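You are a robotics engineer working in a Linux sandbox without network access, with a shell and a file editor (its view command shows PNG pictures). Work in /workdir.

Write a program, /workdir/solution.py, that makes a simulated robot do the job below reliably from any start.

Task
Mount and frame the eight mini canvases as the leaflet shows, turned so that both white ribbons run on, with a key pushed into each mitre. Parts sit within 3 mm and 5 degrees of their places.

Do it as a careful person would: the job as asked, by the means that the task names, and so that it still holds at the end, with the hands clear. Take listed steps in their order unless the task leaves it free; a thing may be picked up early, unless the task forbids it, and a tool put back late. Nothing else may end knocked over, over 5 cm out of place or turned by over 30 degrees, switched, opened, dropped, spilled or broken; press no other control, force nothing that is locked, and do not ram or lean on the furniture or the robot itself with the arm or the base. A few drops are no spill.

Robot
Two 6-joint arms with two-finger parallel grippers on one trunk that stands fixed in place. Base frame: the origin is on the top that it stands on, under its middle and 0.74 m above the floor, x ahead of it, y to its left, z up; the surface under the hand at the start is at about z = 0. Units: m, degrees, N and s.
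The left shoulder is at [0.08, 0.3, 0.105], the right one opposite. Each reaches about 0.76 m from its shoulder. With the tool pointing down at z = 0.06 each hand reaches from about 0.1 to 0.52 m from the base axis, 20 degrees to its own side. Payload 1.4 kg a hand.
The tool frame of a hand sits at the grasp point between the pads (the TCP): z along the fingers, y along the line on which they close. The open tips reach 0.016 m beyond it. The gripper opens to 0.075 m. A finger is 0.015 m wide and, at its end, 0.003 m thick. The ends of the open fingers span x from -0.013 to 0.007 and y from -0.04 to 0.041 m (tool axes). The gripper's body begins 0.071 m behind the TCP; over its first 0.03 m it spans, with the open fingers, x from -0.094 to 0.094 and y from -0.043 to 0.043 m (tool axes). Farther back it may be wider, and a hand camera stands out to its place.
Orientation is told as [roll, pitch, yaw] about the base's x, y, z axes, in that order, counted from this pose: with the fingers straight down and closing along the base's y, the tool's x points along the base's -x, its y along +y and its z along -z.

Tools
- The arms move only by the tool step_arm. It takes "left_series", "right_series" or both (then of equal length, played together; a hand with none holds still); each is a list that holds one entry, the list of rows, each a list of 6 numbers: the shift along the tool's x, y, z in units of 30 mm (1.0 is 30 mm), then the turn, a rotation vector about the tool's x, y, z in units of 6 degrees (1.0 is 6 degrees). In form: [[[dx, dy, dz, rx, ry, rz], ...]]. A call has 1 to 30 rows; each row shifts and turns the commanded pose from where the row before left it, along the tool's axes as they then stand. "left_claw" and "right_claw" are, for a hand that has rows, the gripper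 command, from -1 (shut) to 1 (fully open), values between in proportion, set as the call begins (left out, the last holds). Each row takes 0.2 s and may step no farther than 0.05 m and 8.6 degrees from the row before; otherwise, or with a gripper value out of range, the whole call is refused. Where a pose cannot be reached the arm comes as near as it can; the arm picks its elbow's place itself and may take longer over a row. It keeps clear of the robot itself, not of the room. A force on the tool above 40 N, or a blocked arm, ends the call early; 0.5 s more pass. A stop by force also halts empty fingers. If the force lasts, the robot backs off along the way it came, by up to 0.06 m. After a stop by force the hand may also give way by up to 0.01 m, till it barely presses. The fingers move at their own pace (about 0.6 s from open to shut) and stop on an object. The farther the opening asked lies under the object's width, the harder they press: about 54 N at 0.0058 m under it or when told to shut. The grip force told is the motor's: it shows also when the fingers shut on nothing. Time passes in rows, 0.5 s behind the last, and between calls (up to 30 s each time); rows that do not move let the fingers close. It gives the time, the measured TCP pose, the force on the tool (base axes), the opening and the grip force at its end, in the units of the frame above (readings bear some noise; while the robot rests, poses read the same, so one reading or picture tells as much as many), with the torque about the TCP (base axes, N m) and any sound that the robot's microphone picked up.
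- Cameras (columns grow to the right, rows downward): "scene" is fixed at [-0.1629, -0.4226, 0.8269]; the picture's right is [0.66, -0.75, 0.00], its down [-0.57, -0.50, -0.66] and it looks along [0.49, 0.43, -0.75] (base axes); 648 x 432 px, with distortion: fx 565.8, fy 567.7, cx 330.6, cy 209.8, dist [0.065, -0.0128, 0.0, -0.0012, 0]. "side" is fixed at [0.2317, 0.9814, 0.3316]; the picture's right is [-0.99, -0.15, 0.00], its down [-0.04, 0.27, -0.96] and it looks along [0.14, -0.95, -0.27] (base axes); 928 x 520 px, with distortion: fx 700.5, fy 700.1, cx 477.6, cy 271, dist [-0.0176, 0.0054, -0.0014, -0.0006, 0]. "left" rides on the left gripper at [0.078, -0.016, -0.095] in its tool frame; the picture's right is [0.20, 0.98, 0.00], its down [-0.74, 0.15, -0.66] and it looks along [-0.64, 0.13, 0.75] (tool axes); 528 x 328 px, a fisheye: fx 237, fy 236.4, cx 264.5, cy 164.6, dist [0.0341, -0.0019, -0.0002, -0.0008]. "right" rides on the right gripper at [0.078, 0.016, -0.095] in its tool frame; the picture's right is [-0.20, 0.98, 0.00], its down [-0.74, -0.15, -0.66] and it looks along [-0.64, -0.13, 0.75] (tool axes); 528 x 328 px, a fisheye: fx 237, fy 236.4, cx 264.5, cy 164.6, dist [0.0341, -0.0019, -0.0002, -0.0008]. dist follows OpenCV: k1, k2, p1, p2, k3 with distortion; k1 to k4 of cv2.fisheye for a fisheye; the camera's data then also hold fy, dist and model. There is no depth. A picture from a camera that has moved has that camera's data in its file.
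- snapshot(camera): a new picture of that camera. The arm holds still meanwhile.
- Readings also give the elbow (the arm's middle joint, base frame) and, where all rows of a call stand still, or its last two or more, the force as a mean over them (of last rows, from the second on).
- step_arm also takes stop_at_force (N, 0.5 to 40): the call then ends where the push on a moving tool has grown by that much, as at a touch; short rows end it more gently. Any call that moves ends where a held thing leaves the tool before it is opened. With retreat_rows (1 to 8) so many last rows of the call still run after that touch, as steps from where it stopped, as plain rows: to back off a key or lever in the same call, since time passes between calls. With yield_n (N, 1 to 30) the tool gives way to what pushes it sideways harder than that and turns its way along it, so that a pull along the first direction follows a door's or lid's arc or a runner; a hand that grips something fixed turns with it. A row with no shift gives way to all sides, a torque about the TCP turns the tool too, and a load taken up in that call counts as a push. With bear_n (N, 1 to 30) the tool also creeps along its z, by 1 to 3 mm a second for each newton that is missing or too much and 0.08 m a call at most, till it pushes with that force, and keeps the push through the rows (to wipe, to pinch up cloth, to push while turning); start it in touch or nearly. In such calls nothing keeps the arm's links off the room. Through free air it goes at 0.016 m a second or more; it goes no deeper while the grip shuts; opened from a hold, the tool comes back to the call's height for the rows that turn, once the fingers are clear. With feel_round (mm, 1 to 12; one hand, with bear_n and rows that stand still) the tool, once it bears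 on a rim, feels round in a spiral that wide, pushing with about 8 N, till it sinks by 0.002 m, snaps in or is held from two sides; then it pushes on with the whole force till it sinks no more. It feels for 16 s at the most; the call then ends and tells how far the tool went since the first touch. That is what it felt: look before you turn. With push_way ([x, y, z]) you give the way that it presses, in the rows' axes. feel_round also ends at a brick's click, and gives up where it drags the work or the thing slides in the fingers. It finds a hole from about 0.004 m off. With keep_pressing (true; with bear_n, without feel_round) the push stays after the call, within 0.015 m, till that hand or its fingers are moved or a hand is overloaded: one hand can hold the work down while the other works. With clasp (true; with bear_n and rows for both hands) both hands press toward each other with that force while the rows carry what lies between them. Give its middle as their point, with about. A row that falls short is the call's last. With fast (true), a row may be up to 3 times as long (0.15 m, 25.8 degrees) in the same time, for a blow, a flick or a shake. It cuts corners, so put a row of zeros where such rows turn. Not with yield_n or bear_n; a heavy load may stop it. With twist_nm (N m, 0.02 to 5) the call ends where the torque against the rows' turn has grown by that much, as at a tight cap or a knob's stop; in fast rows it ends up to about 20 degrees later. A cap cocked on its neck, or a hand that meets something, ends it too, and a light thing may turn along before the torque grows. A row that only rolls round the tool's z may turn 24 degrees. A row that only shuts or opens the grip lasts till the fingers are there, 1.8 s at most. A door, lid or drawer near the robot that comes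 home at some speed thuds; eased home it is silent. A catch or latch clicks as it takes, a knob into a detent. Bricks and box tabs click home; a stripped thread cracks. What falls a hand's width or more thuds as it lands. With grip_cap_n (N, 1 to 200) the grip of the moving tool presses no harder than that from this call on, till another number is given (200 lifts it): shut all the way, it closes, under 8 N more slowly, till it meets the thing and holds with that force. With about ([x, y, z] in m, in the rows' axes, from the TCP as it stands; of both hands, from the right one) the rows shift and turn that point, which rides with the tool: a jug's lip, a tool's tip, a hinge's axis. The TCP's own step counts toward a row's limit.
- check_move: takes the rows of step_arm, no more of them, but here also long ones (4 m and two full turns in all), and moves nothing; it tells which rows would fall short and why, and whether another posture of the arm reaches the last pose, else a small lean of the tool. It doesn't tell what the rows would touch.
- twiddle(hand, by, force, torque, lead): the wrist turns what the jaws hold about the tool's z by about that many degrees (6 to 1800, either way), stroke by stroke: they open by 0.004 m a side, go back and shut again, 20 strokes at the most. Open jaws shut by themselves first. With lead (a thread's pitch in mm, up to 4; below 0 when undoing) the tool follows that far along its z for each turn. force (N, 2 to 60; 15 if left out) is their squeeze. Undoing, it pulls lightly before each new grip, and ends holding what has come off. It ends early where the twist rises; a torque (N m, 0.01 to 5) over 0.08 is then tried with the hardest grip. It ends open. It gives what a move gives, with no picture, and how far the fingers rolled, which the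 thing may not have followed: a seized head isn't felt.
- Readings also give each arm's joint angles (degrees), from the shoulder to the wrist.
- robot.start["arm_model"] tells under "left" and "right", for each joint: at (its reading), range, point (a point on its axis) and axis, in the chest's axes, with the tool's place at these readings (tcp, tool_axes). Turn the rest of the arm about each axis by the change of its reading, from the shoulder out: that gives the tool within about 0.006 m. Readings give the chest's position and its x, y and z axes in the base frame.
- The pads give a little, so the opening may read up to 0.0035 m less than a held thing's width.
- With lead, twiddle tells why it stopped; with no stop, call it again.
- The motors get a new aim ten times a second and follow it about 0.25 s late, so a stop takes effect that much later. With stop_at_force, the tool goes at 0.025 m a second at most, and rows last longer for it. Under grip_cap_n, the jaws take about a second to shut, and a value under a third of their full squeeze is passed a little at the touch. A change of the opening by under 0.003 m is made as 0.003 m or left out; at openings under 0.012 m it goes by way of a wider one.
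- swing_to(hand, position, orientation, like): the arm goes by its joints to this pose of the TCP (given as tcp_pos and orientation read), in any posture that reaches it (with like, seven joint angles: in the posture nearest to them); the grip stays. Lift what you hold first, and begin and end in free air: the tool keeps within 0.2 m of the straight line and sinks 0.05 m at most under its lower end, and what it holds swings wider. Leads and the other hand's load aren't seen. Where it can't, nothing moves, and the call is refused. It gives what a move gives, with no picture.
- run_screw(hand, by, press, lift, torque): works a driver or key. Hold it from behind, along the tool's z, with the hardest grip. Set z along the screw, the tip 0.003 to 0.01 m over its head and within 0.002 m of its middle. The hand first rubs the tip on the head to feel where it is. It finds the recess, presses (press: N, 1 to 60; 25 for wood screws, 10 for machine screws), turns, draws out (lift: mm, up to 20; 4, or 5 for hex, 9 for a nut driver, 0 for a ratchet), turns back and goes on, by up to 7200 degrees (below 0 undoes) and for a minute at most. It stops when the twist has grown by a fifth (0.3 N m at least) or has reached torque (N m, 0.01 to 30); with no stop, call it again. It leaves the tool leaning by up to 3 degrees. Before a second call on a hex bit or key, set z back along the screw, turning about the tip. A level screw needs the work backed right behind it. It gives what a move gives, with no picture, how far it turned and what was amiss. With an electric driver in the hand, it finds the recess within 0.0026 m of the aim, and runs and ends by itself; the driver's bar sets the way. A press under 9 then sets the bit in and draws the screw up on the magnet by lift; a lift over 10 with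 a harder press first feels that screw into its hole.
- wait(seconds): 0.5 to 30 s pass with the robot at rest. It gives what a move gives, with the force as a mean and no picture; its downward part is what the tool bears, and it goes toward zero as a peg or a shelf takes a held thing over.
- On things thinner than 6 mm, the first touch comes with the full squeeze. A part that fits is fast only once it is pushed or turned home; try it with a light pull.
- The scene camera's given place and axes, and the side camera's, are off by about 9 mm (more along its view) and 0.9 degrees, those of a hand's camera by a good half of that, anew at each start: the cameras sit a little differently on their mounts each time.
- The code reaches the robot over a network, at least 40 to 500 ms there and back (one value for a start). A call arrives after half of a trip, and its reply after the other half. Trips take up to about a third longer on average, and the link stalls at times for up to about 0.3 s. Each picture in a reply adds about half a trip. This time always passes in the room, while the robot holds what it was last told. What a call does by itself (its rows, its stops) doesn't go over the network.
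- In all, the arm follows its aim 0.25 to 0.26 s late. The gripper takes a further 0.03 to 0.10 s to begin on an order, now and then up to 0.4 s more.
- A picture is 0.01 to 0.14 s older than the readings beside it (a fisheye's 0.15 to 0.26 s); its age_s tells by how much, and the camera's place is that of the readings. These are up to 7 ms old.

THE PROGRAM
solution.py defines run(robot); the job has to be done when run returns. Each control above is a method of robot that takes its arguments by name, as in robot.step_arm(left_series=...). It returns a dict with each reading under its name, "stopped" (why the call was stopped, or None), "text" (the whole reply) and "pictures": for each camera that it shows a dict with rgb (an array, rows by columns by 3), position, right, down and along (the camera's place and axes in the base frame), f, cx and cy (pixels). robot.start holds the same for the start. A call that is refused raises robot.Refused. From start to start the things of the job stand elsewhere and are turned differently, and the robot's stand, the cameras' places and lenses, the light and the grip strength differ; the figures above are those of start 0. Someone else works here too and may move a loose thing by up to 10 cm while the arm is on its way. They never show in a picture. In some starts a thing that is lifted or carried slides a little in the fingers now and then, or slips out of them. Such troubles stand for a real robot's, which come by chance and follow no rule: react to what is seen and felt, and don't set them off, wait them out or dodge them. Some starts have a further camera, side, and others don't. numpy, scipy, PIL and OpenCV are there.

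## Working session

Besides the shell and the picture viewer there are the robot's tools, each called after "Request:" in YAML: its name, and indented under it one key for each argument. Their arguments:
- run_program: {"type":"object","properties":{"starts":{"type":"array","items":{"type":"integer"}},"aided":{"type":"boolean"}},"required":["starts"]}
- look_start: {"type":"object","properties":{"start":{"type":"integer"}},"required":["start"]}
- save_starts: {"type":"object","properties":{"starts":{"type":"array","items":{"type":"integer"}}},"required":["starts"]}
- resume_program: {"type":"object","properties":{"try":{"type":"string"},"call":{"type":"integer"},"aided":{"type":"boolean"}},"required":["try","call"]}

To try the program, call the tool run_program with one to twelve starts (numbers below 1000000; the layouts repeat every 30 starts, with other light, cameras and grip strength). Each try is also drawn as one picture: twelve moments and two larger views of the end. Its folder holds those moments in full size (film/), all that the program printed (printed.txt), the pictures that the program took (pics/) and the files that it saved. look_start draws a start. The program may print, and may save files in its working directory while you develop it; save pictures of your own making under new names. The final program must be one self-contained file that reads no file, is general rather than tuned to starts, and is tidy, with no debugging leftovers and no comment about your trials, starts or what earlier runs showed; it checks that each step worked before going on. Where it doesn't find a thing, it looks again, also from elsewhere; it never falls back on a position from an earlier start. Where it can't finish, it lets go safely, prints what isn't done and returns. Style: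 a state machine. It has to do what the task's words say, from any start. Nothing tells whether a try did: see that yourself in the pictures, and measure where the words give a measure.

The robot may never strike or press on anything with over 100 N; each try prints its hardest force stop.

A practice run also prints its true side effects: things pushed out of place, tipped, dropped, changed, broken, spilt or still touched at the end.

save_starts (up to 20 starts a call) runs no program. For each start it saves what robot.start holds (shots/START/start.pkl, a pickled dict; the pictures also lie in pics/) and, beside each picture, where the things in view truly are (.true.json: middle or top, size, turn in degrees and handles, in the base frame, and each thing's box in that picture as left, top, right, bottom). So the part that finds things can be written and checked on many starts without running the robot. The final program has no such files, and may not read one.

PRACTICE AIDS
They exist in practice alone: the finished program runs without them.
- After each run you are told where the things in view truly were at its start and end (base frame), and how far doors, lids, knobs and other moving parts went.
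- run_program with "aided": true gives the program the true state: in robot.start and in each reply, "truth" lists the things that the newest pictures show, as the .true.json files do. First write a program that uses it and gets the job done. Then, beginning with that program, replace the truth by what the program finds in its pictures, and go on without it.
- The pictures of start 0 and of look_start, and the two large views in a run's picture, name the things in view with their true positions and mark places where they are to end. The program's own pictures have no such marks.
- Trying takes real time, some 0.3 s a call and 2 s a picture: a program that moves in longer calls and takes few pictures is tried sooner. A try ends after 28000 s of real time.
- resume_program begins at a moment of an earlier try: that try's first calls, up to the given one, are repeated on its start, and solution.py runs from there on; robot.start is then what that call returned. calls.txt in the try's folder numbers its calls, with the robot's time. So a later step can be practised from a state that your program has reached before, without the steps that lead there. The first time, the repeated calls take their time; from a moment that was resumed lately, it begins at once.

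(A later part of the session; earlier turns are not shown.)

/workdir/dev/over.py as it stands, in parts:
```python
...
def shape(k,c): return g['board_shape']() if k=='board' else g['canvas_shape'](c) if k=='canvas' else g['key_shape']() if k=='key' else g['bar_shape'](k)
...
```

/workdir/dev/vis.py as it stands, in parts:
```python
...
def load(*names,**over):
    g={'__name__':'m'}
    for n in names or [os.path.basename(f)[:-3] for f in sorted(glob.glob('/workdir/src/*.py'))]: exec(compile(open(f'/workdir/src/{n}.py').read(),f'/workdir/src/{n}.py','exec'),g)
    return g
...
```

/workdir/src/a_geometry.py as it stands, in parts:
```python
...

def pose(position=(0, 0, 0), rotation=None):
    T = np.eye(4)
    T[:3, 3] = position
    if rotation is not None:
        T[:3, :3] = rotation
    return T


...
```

View /workdir/v/b.png

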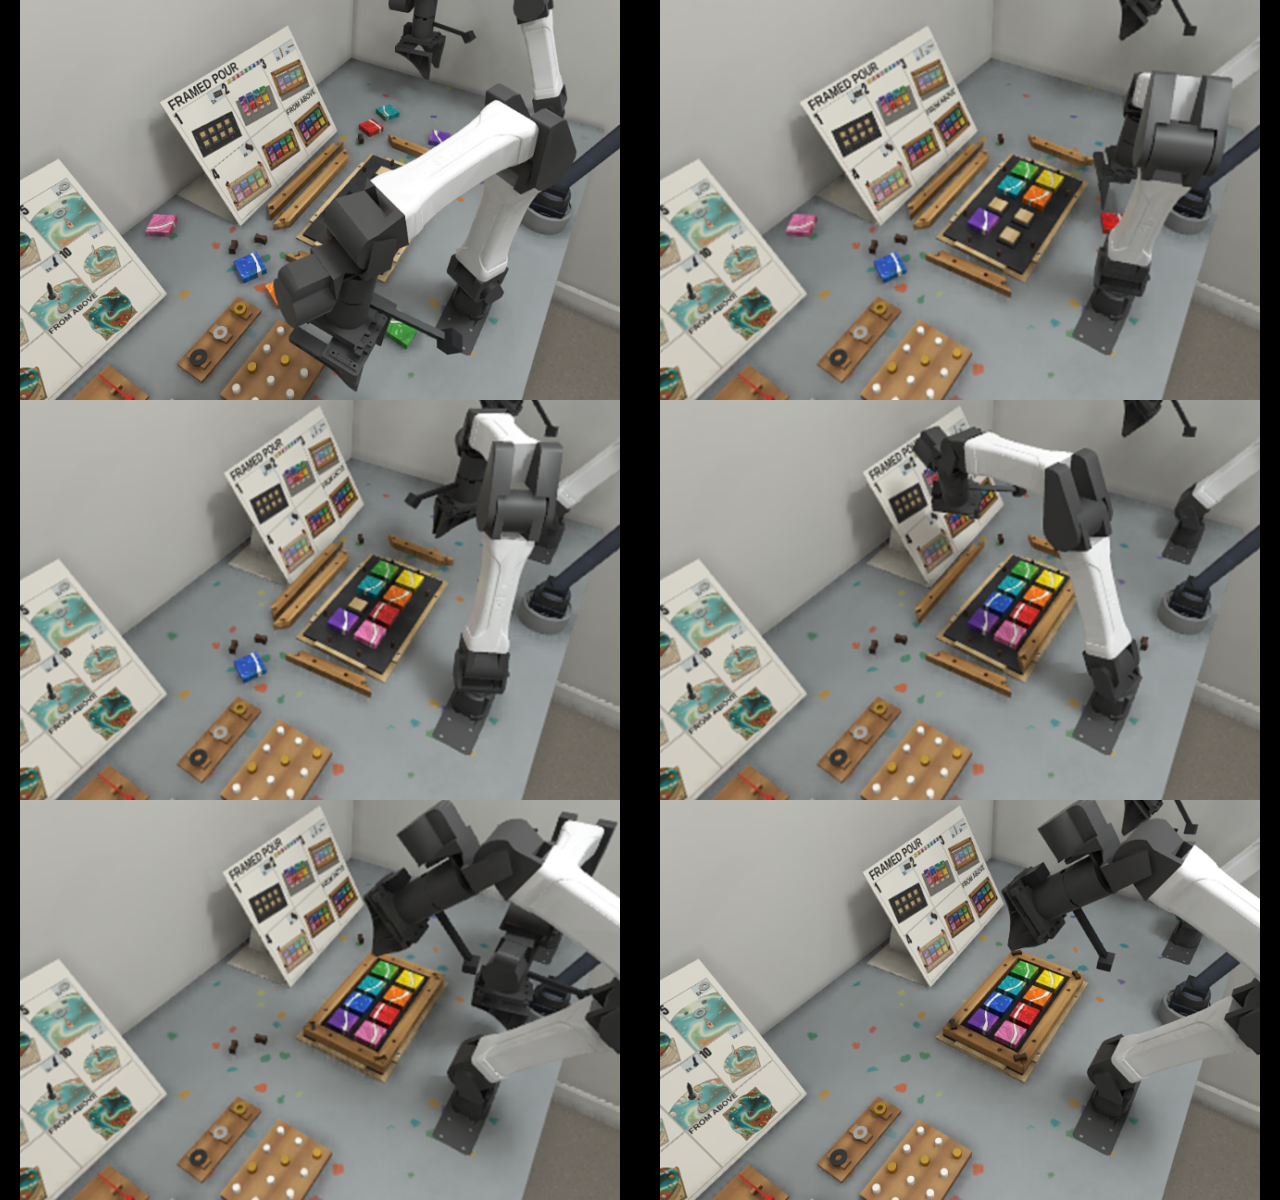

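View /workdir/v/c.png

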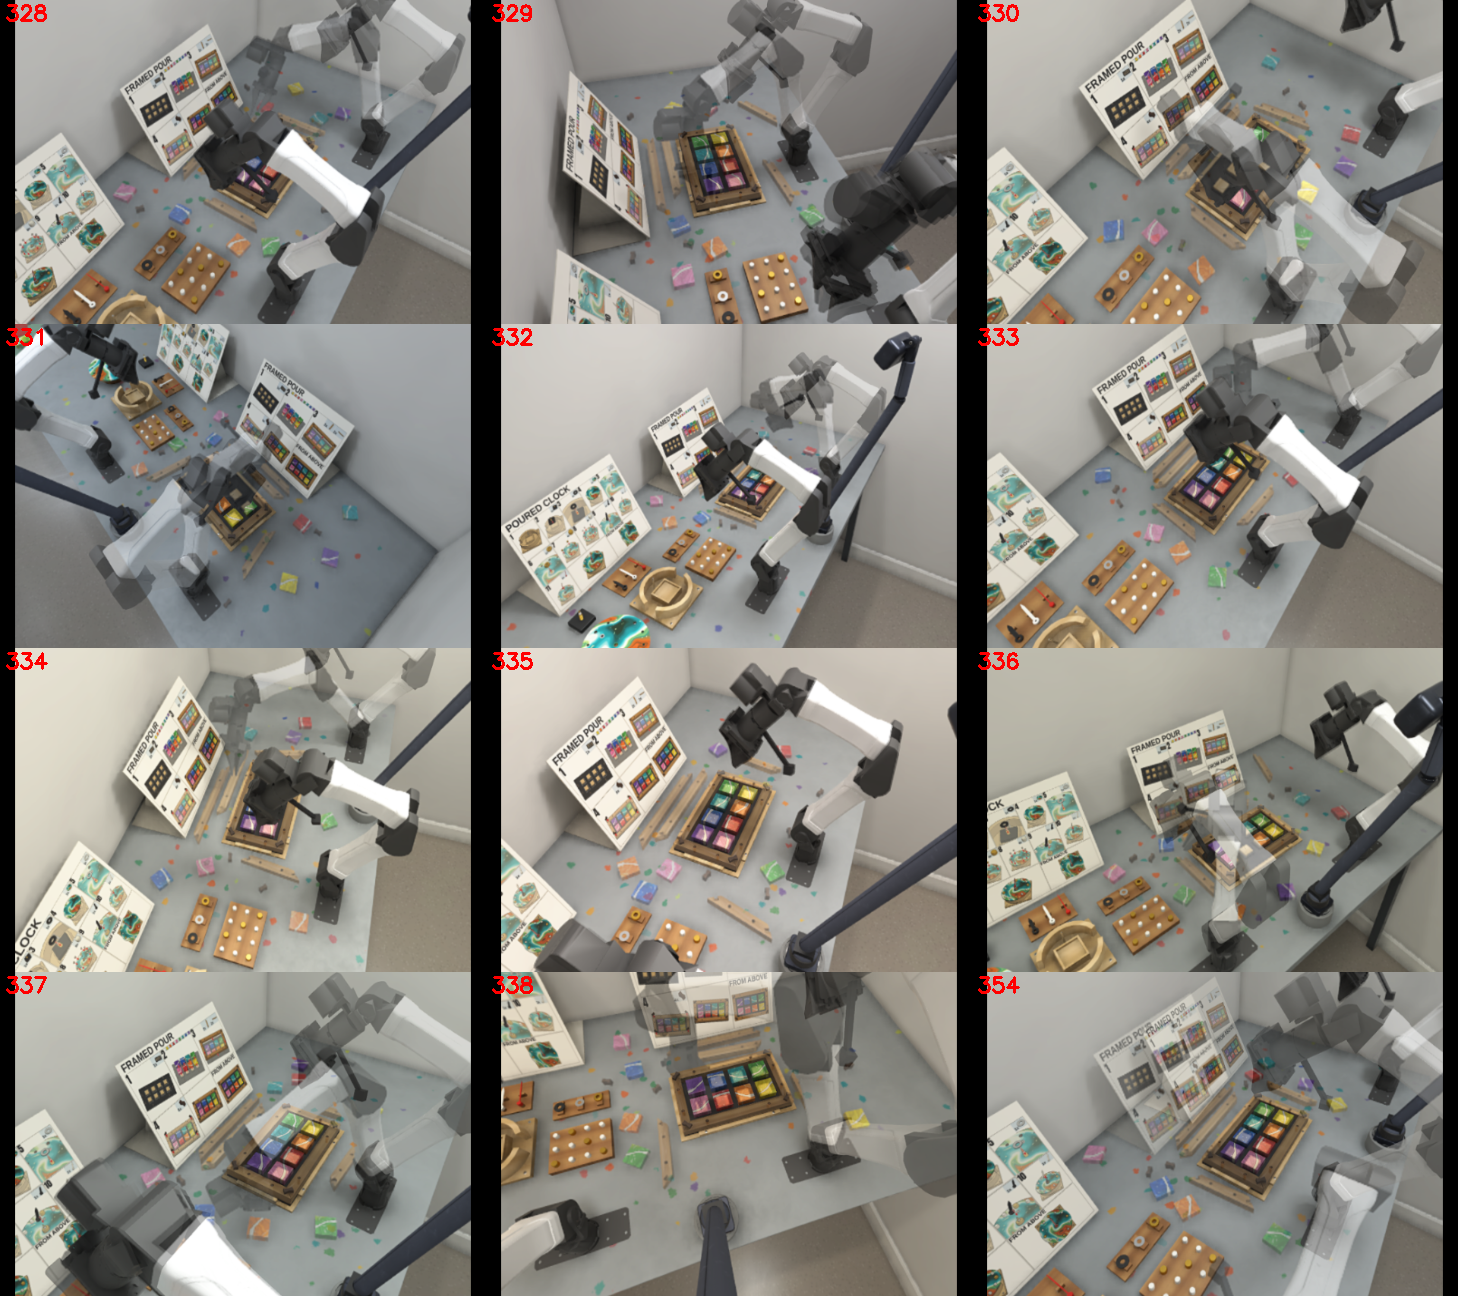

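View /workdir/v/a.png

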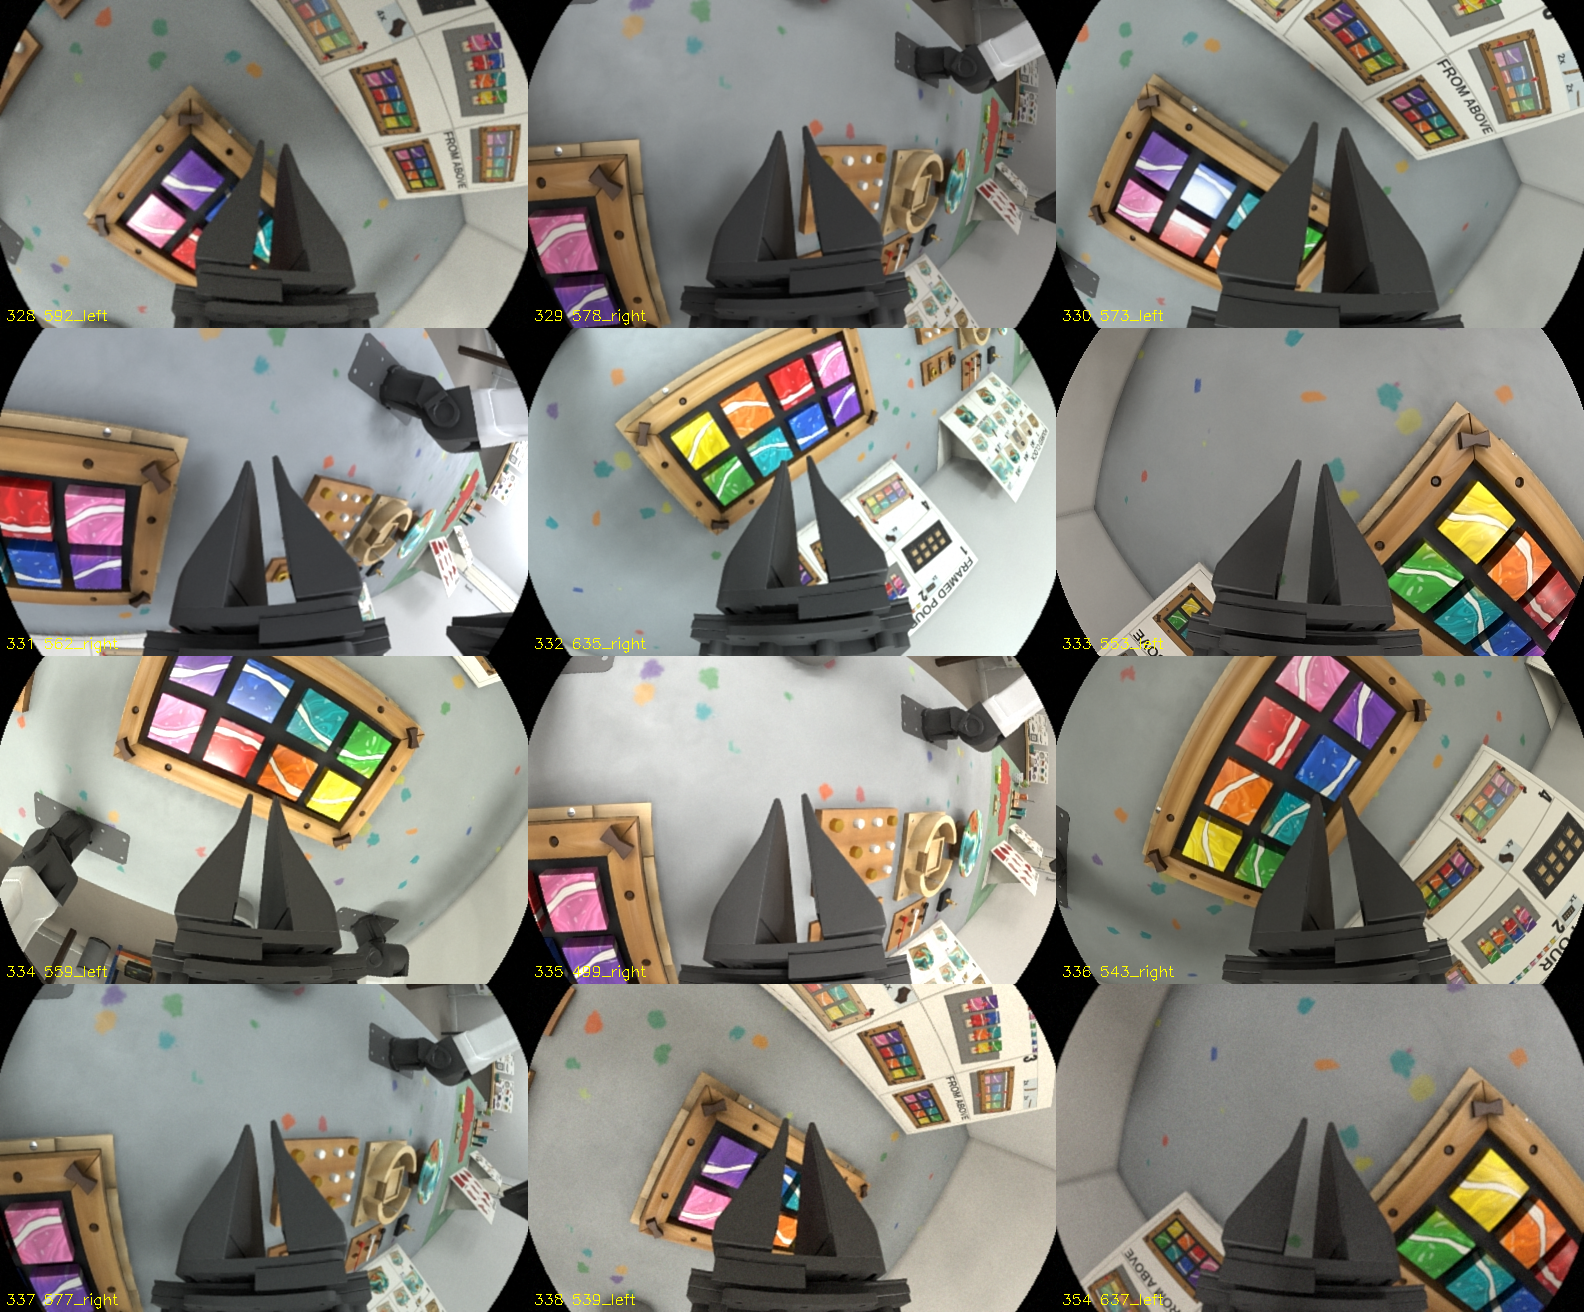

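```bash
cd /workdir; timeout 40 python - <<'E'
import json,glob,cv2,numpy as np,re
d='runs/046_start354'
j=json.load(open(d+'/pics/000_scene.json')); im=cv2.imread(d+'/pics/000_scene.png'); print(im.shape,{k:j[k] for k in j if k in('f','cx','cy','position')})
s=im.shape[0]/400
def g(u,v):
    r=np.array(j['right'])*((u-20)*s-j['cx'])/j['f']+np.array(j['down'])*(v*s-j['cy'])/j['f']+np.array(j['along']); p=np.array(j['position']); return p-r*p[2]/r[2]
a,b=g(237,224),g(289,186); print(a,b,np.linalg.norm(a-b))
L=[l.split() for l in open(d+'/calls.txt')]
print([(l[0],l[1],l[3]) for l in L if l[0].isdigit() and 330<float(l[1])<445])
F=sorted(glob.glob(d+'/pics/*_left.png')); T=[]
for f in F:
    n=int(f.split('/')[-1][:3]); m=json.load(open(f[:-3]+'json'))
    if 205<=n<=275:
        x=cv2.resize(cv2.imread(f),(264,164)); cv2.putText(x,'%d %.2f %.2f %.2f'%(n,*m['position']),(3,14),0,.45,(0,0,255),1); T.append(x)
T+= [T[0]*0]*(-len(T)%6); cv2.imwrite('v/b.png',np.vstack([np.hstack(T[i:i+6]) for i in range(0,len(T),6)]))
E
```

```text
(432, 648, 3) {'position': [0.046, 0.8303, 0.713], 'f': 466.0, 'cx': 330.6, 'cy': 209.8}
[ 5.57654559e-01  3.77860744e-01 -1.11022302e-16] [0.53109618 0.2139053  0.        ] 0.16609255582683824
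[('176', '335.7', 'step_arm'), ('177', '337.0', 'step_arm'), ('178', '337.1', 'snapshot'), ('179', '339.7', 'step_arm'), ('180', '340.6', 'swing_to'), ('181', '340.8', 'snapshot'), ('182', '342.6', 'step_arm'), ('183', '342.8', 'snapshot'), ('184', '344.5', 'step_arm'), ('185', '344.7', 'snapshot'), ('186', '346.5', 'step_arm'), ('187', '346.7', 'snapshot'), ('188', '348.5', 'step_arm'), ('189', '348.7', 'snapshot'), ('190', '350.6', 'step_arm'), ('191', '350.8', 'snapshot'), ('192', '352.9', 'step_arm'), ('193', '353.1', 'snapshot'), ('194', '354.7', 'step_arm'), ('195', '356.8', 'step_arm'), ('196', '357.0', 'snapshot'), ('197', '365.8', 'swing_to'), ('198', '371.5', 'step_arm'), ('199', '372.8', 'step_arm'), ('200', '374.1', 'step_arm'), ('201', '374.3', 'snapshot'), ('202', '376.9', 'step_arm'), ('203', '377.0', 'snapshot'), ('204', '378.5', 'step_arm'), ('205', '378.6', 'snapshot'), ('206', '380.9', 'step_arm'), ('207', '381.1', 'snapshot'), ('208', '383.2', 'step_arm'), ('209', '385.9', 'step_arm'), ('210', '386.1', 'snapshot'), ('211', '396.4', 'step_arm'), ('212', '397.9', 'step_arm'), ('213', '398.1', 'snapshot'), ('214', '401.0', 'step_arm'), ('215', '402.3', 'step_arm'), ('216', '404.6', 'step_arm'), ('217', '404.8', 'snapshot'), ('218', '406.3', 'swing_to'), ('219', '410.4', 'step_arm'), ('220', '410.6', 'snapshot'), ('221', '413.2', 'step_arm'), ('222', '413.4', 'snapshot'), ('223', '415.0', 'step_arm'), ('224', '417.3', 'step_arm'), ('225', '417.5', 'snapshot'), ('226', '424.4', 'step_arm'), ('227', '426.2', 'step_arm'), ('228', '426.3', 'snapshot'), ('229', '428.9', 'step_arm'), ('230', '429.9', 'swing_to'), ('231', '430.0', 'snapshot'), ('232', '431.9', 'step_arm'), ('233', '432.1', 'snapshot'), ('234', '434.1', 'step_arm'), ('235', '434.3', 'snapshot'),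 ('236', '436.5', 'step_arm'), ('237', '436.7', 'snapshot'), ('238', '438.3', 'step_arm'), ('239', '440.4', 'step_arm'), ('240', '440.6', 'snapshot')]
```

View /workdir/v/b.png

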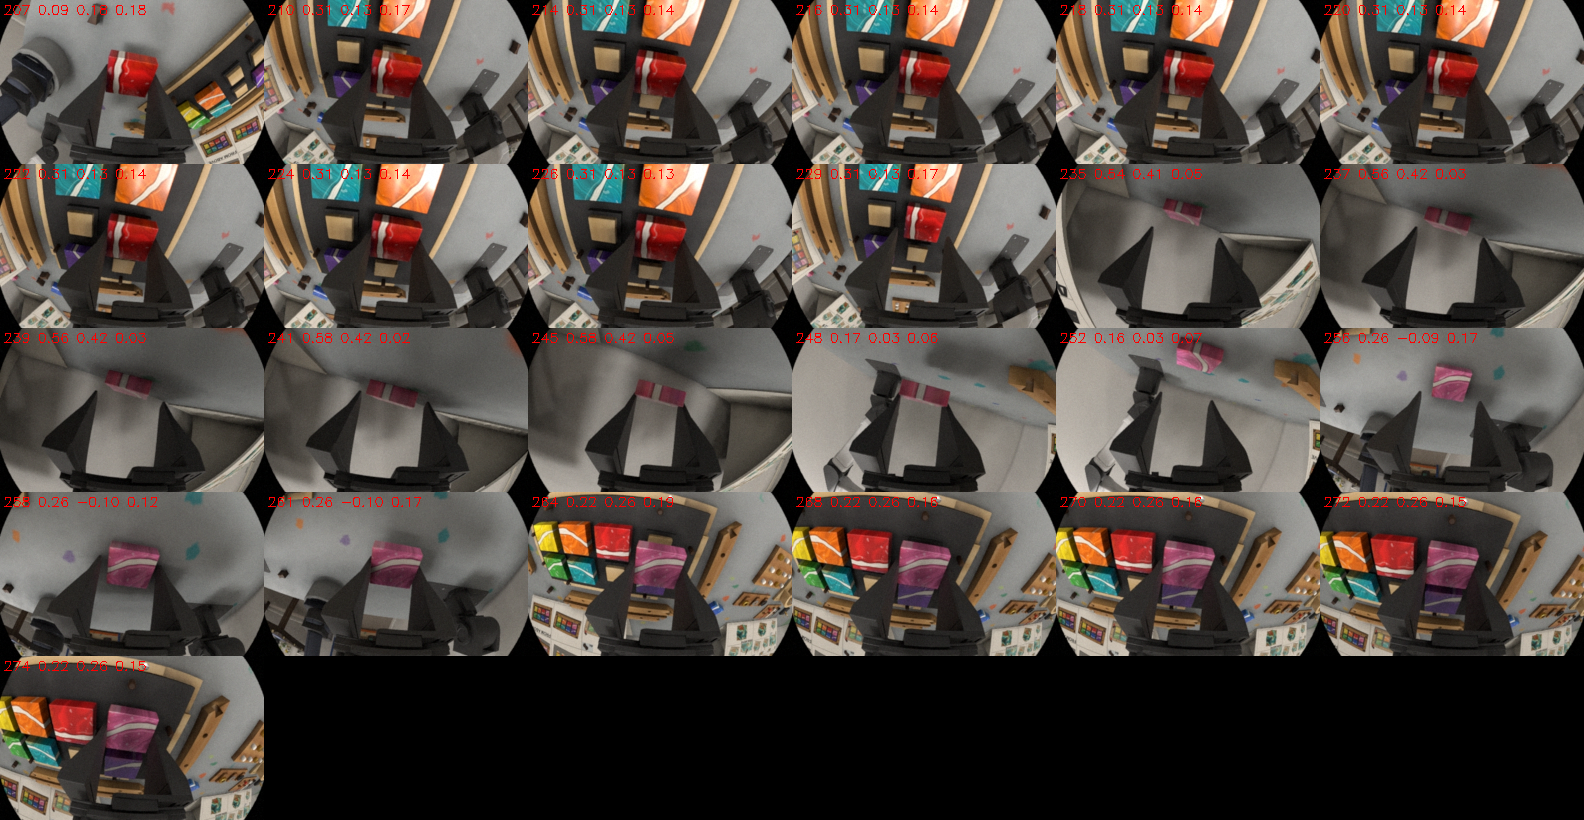

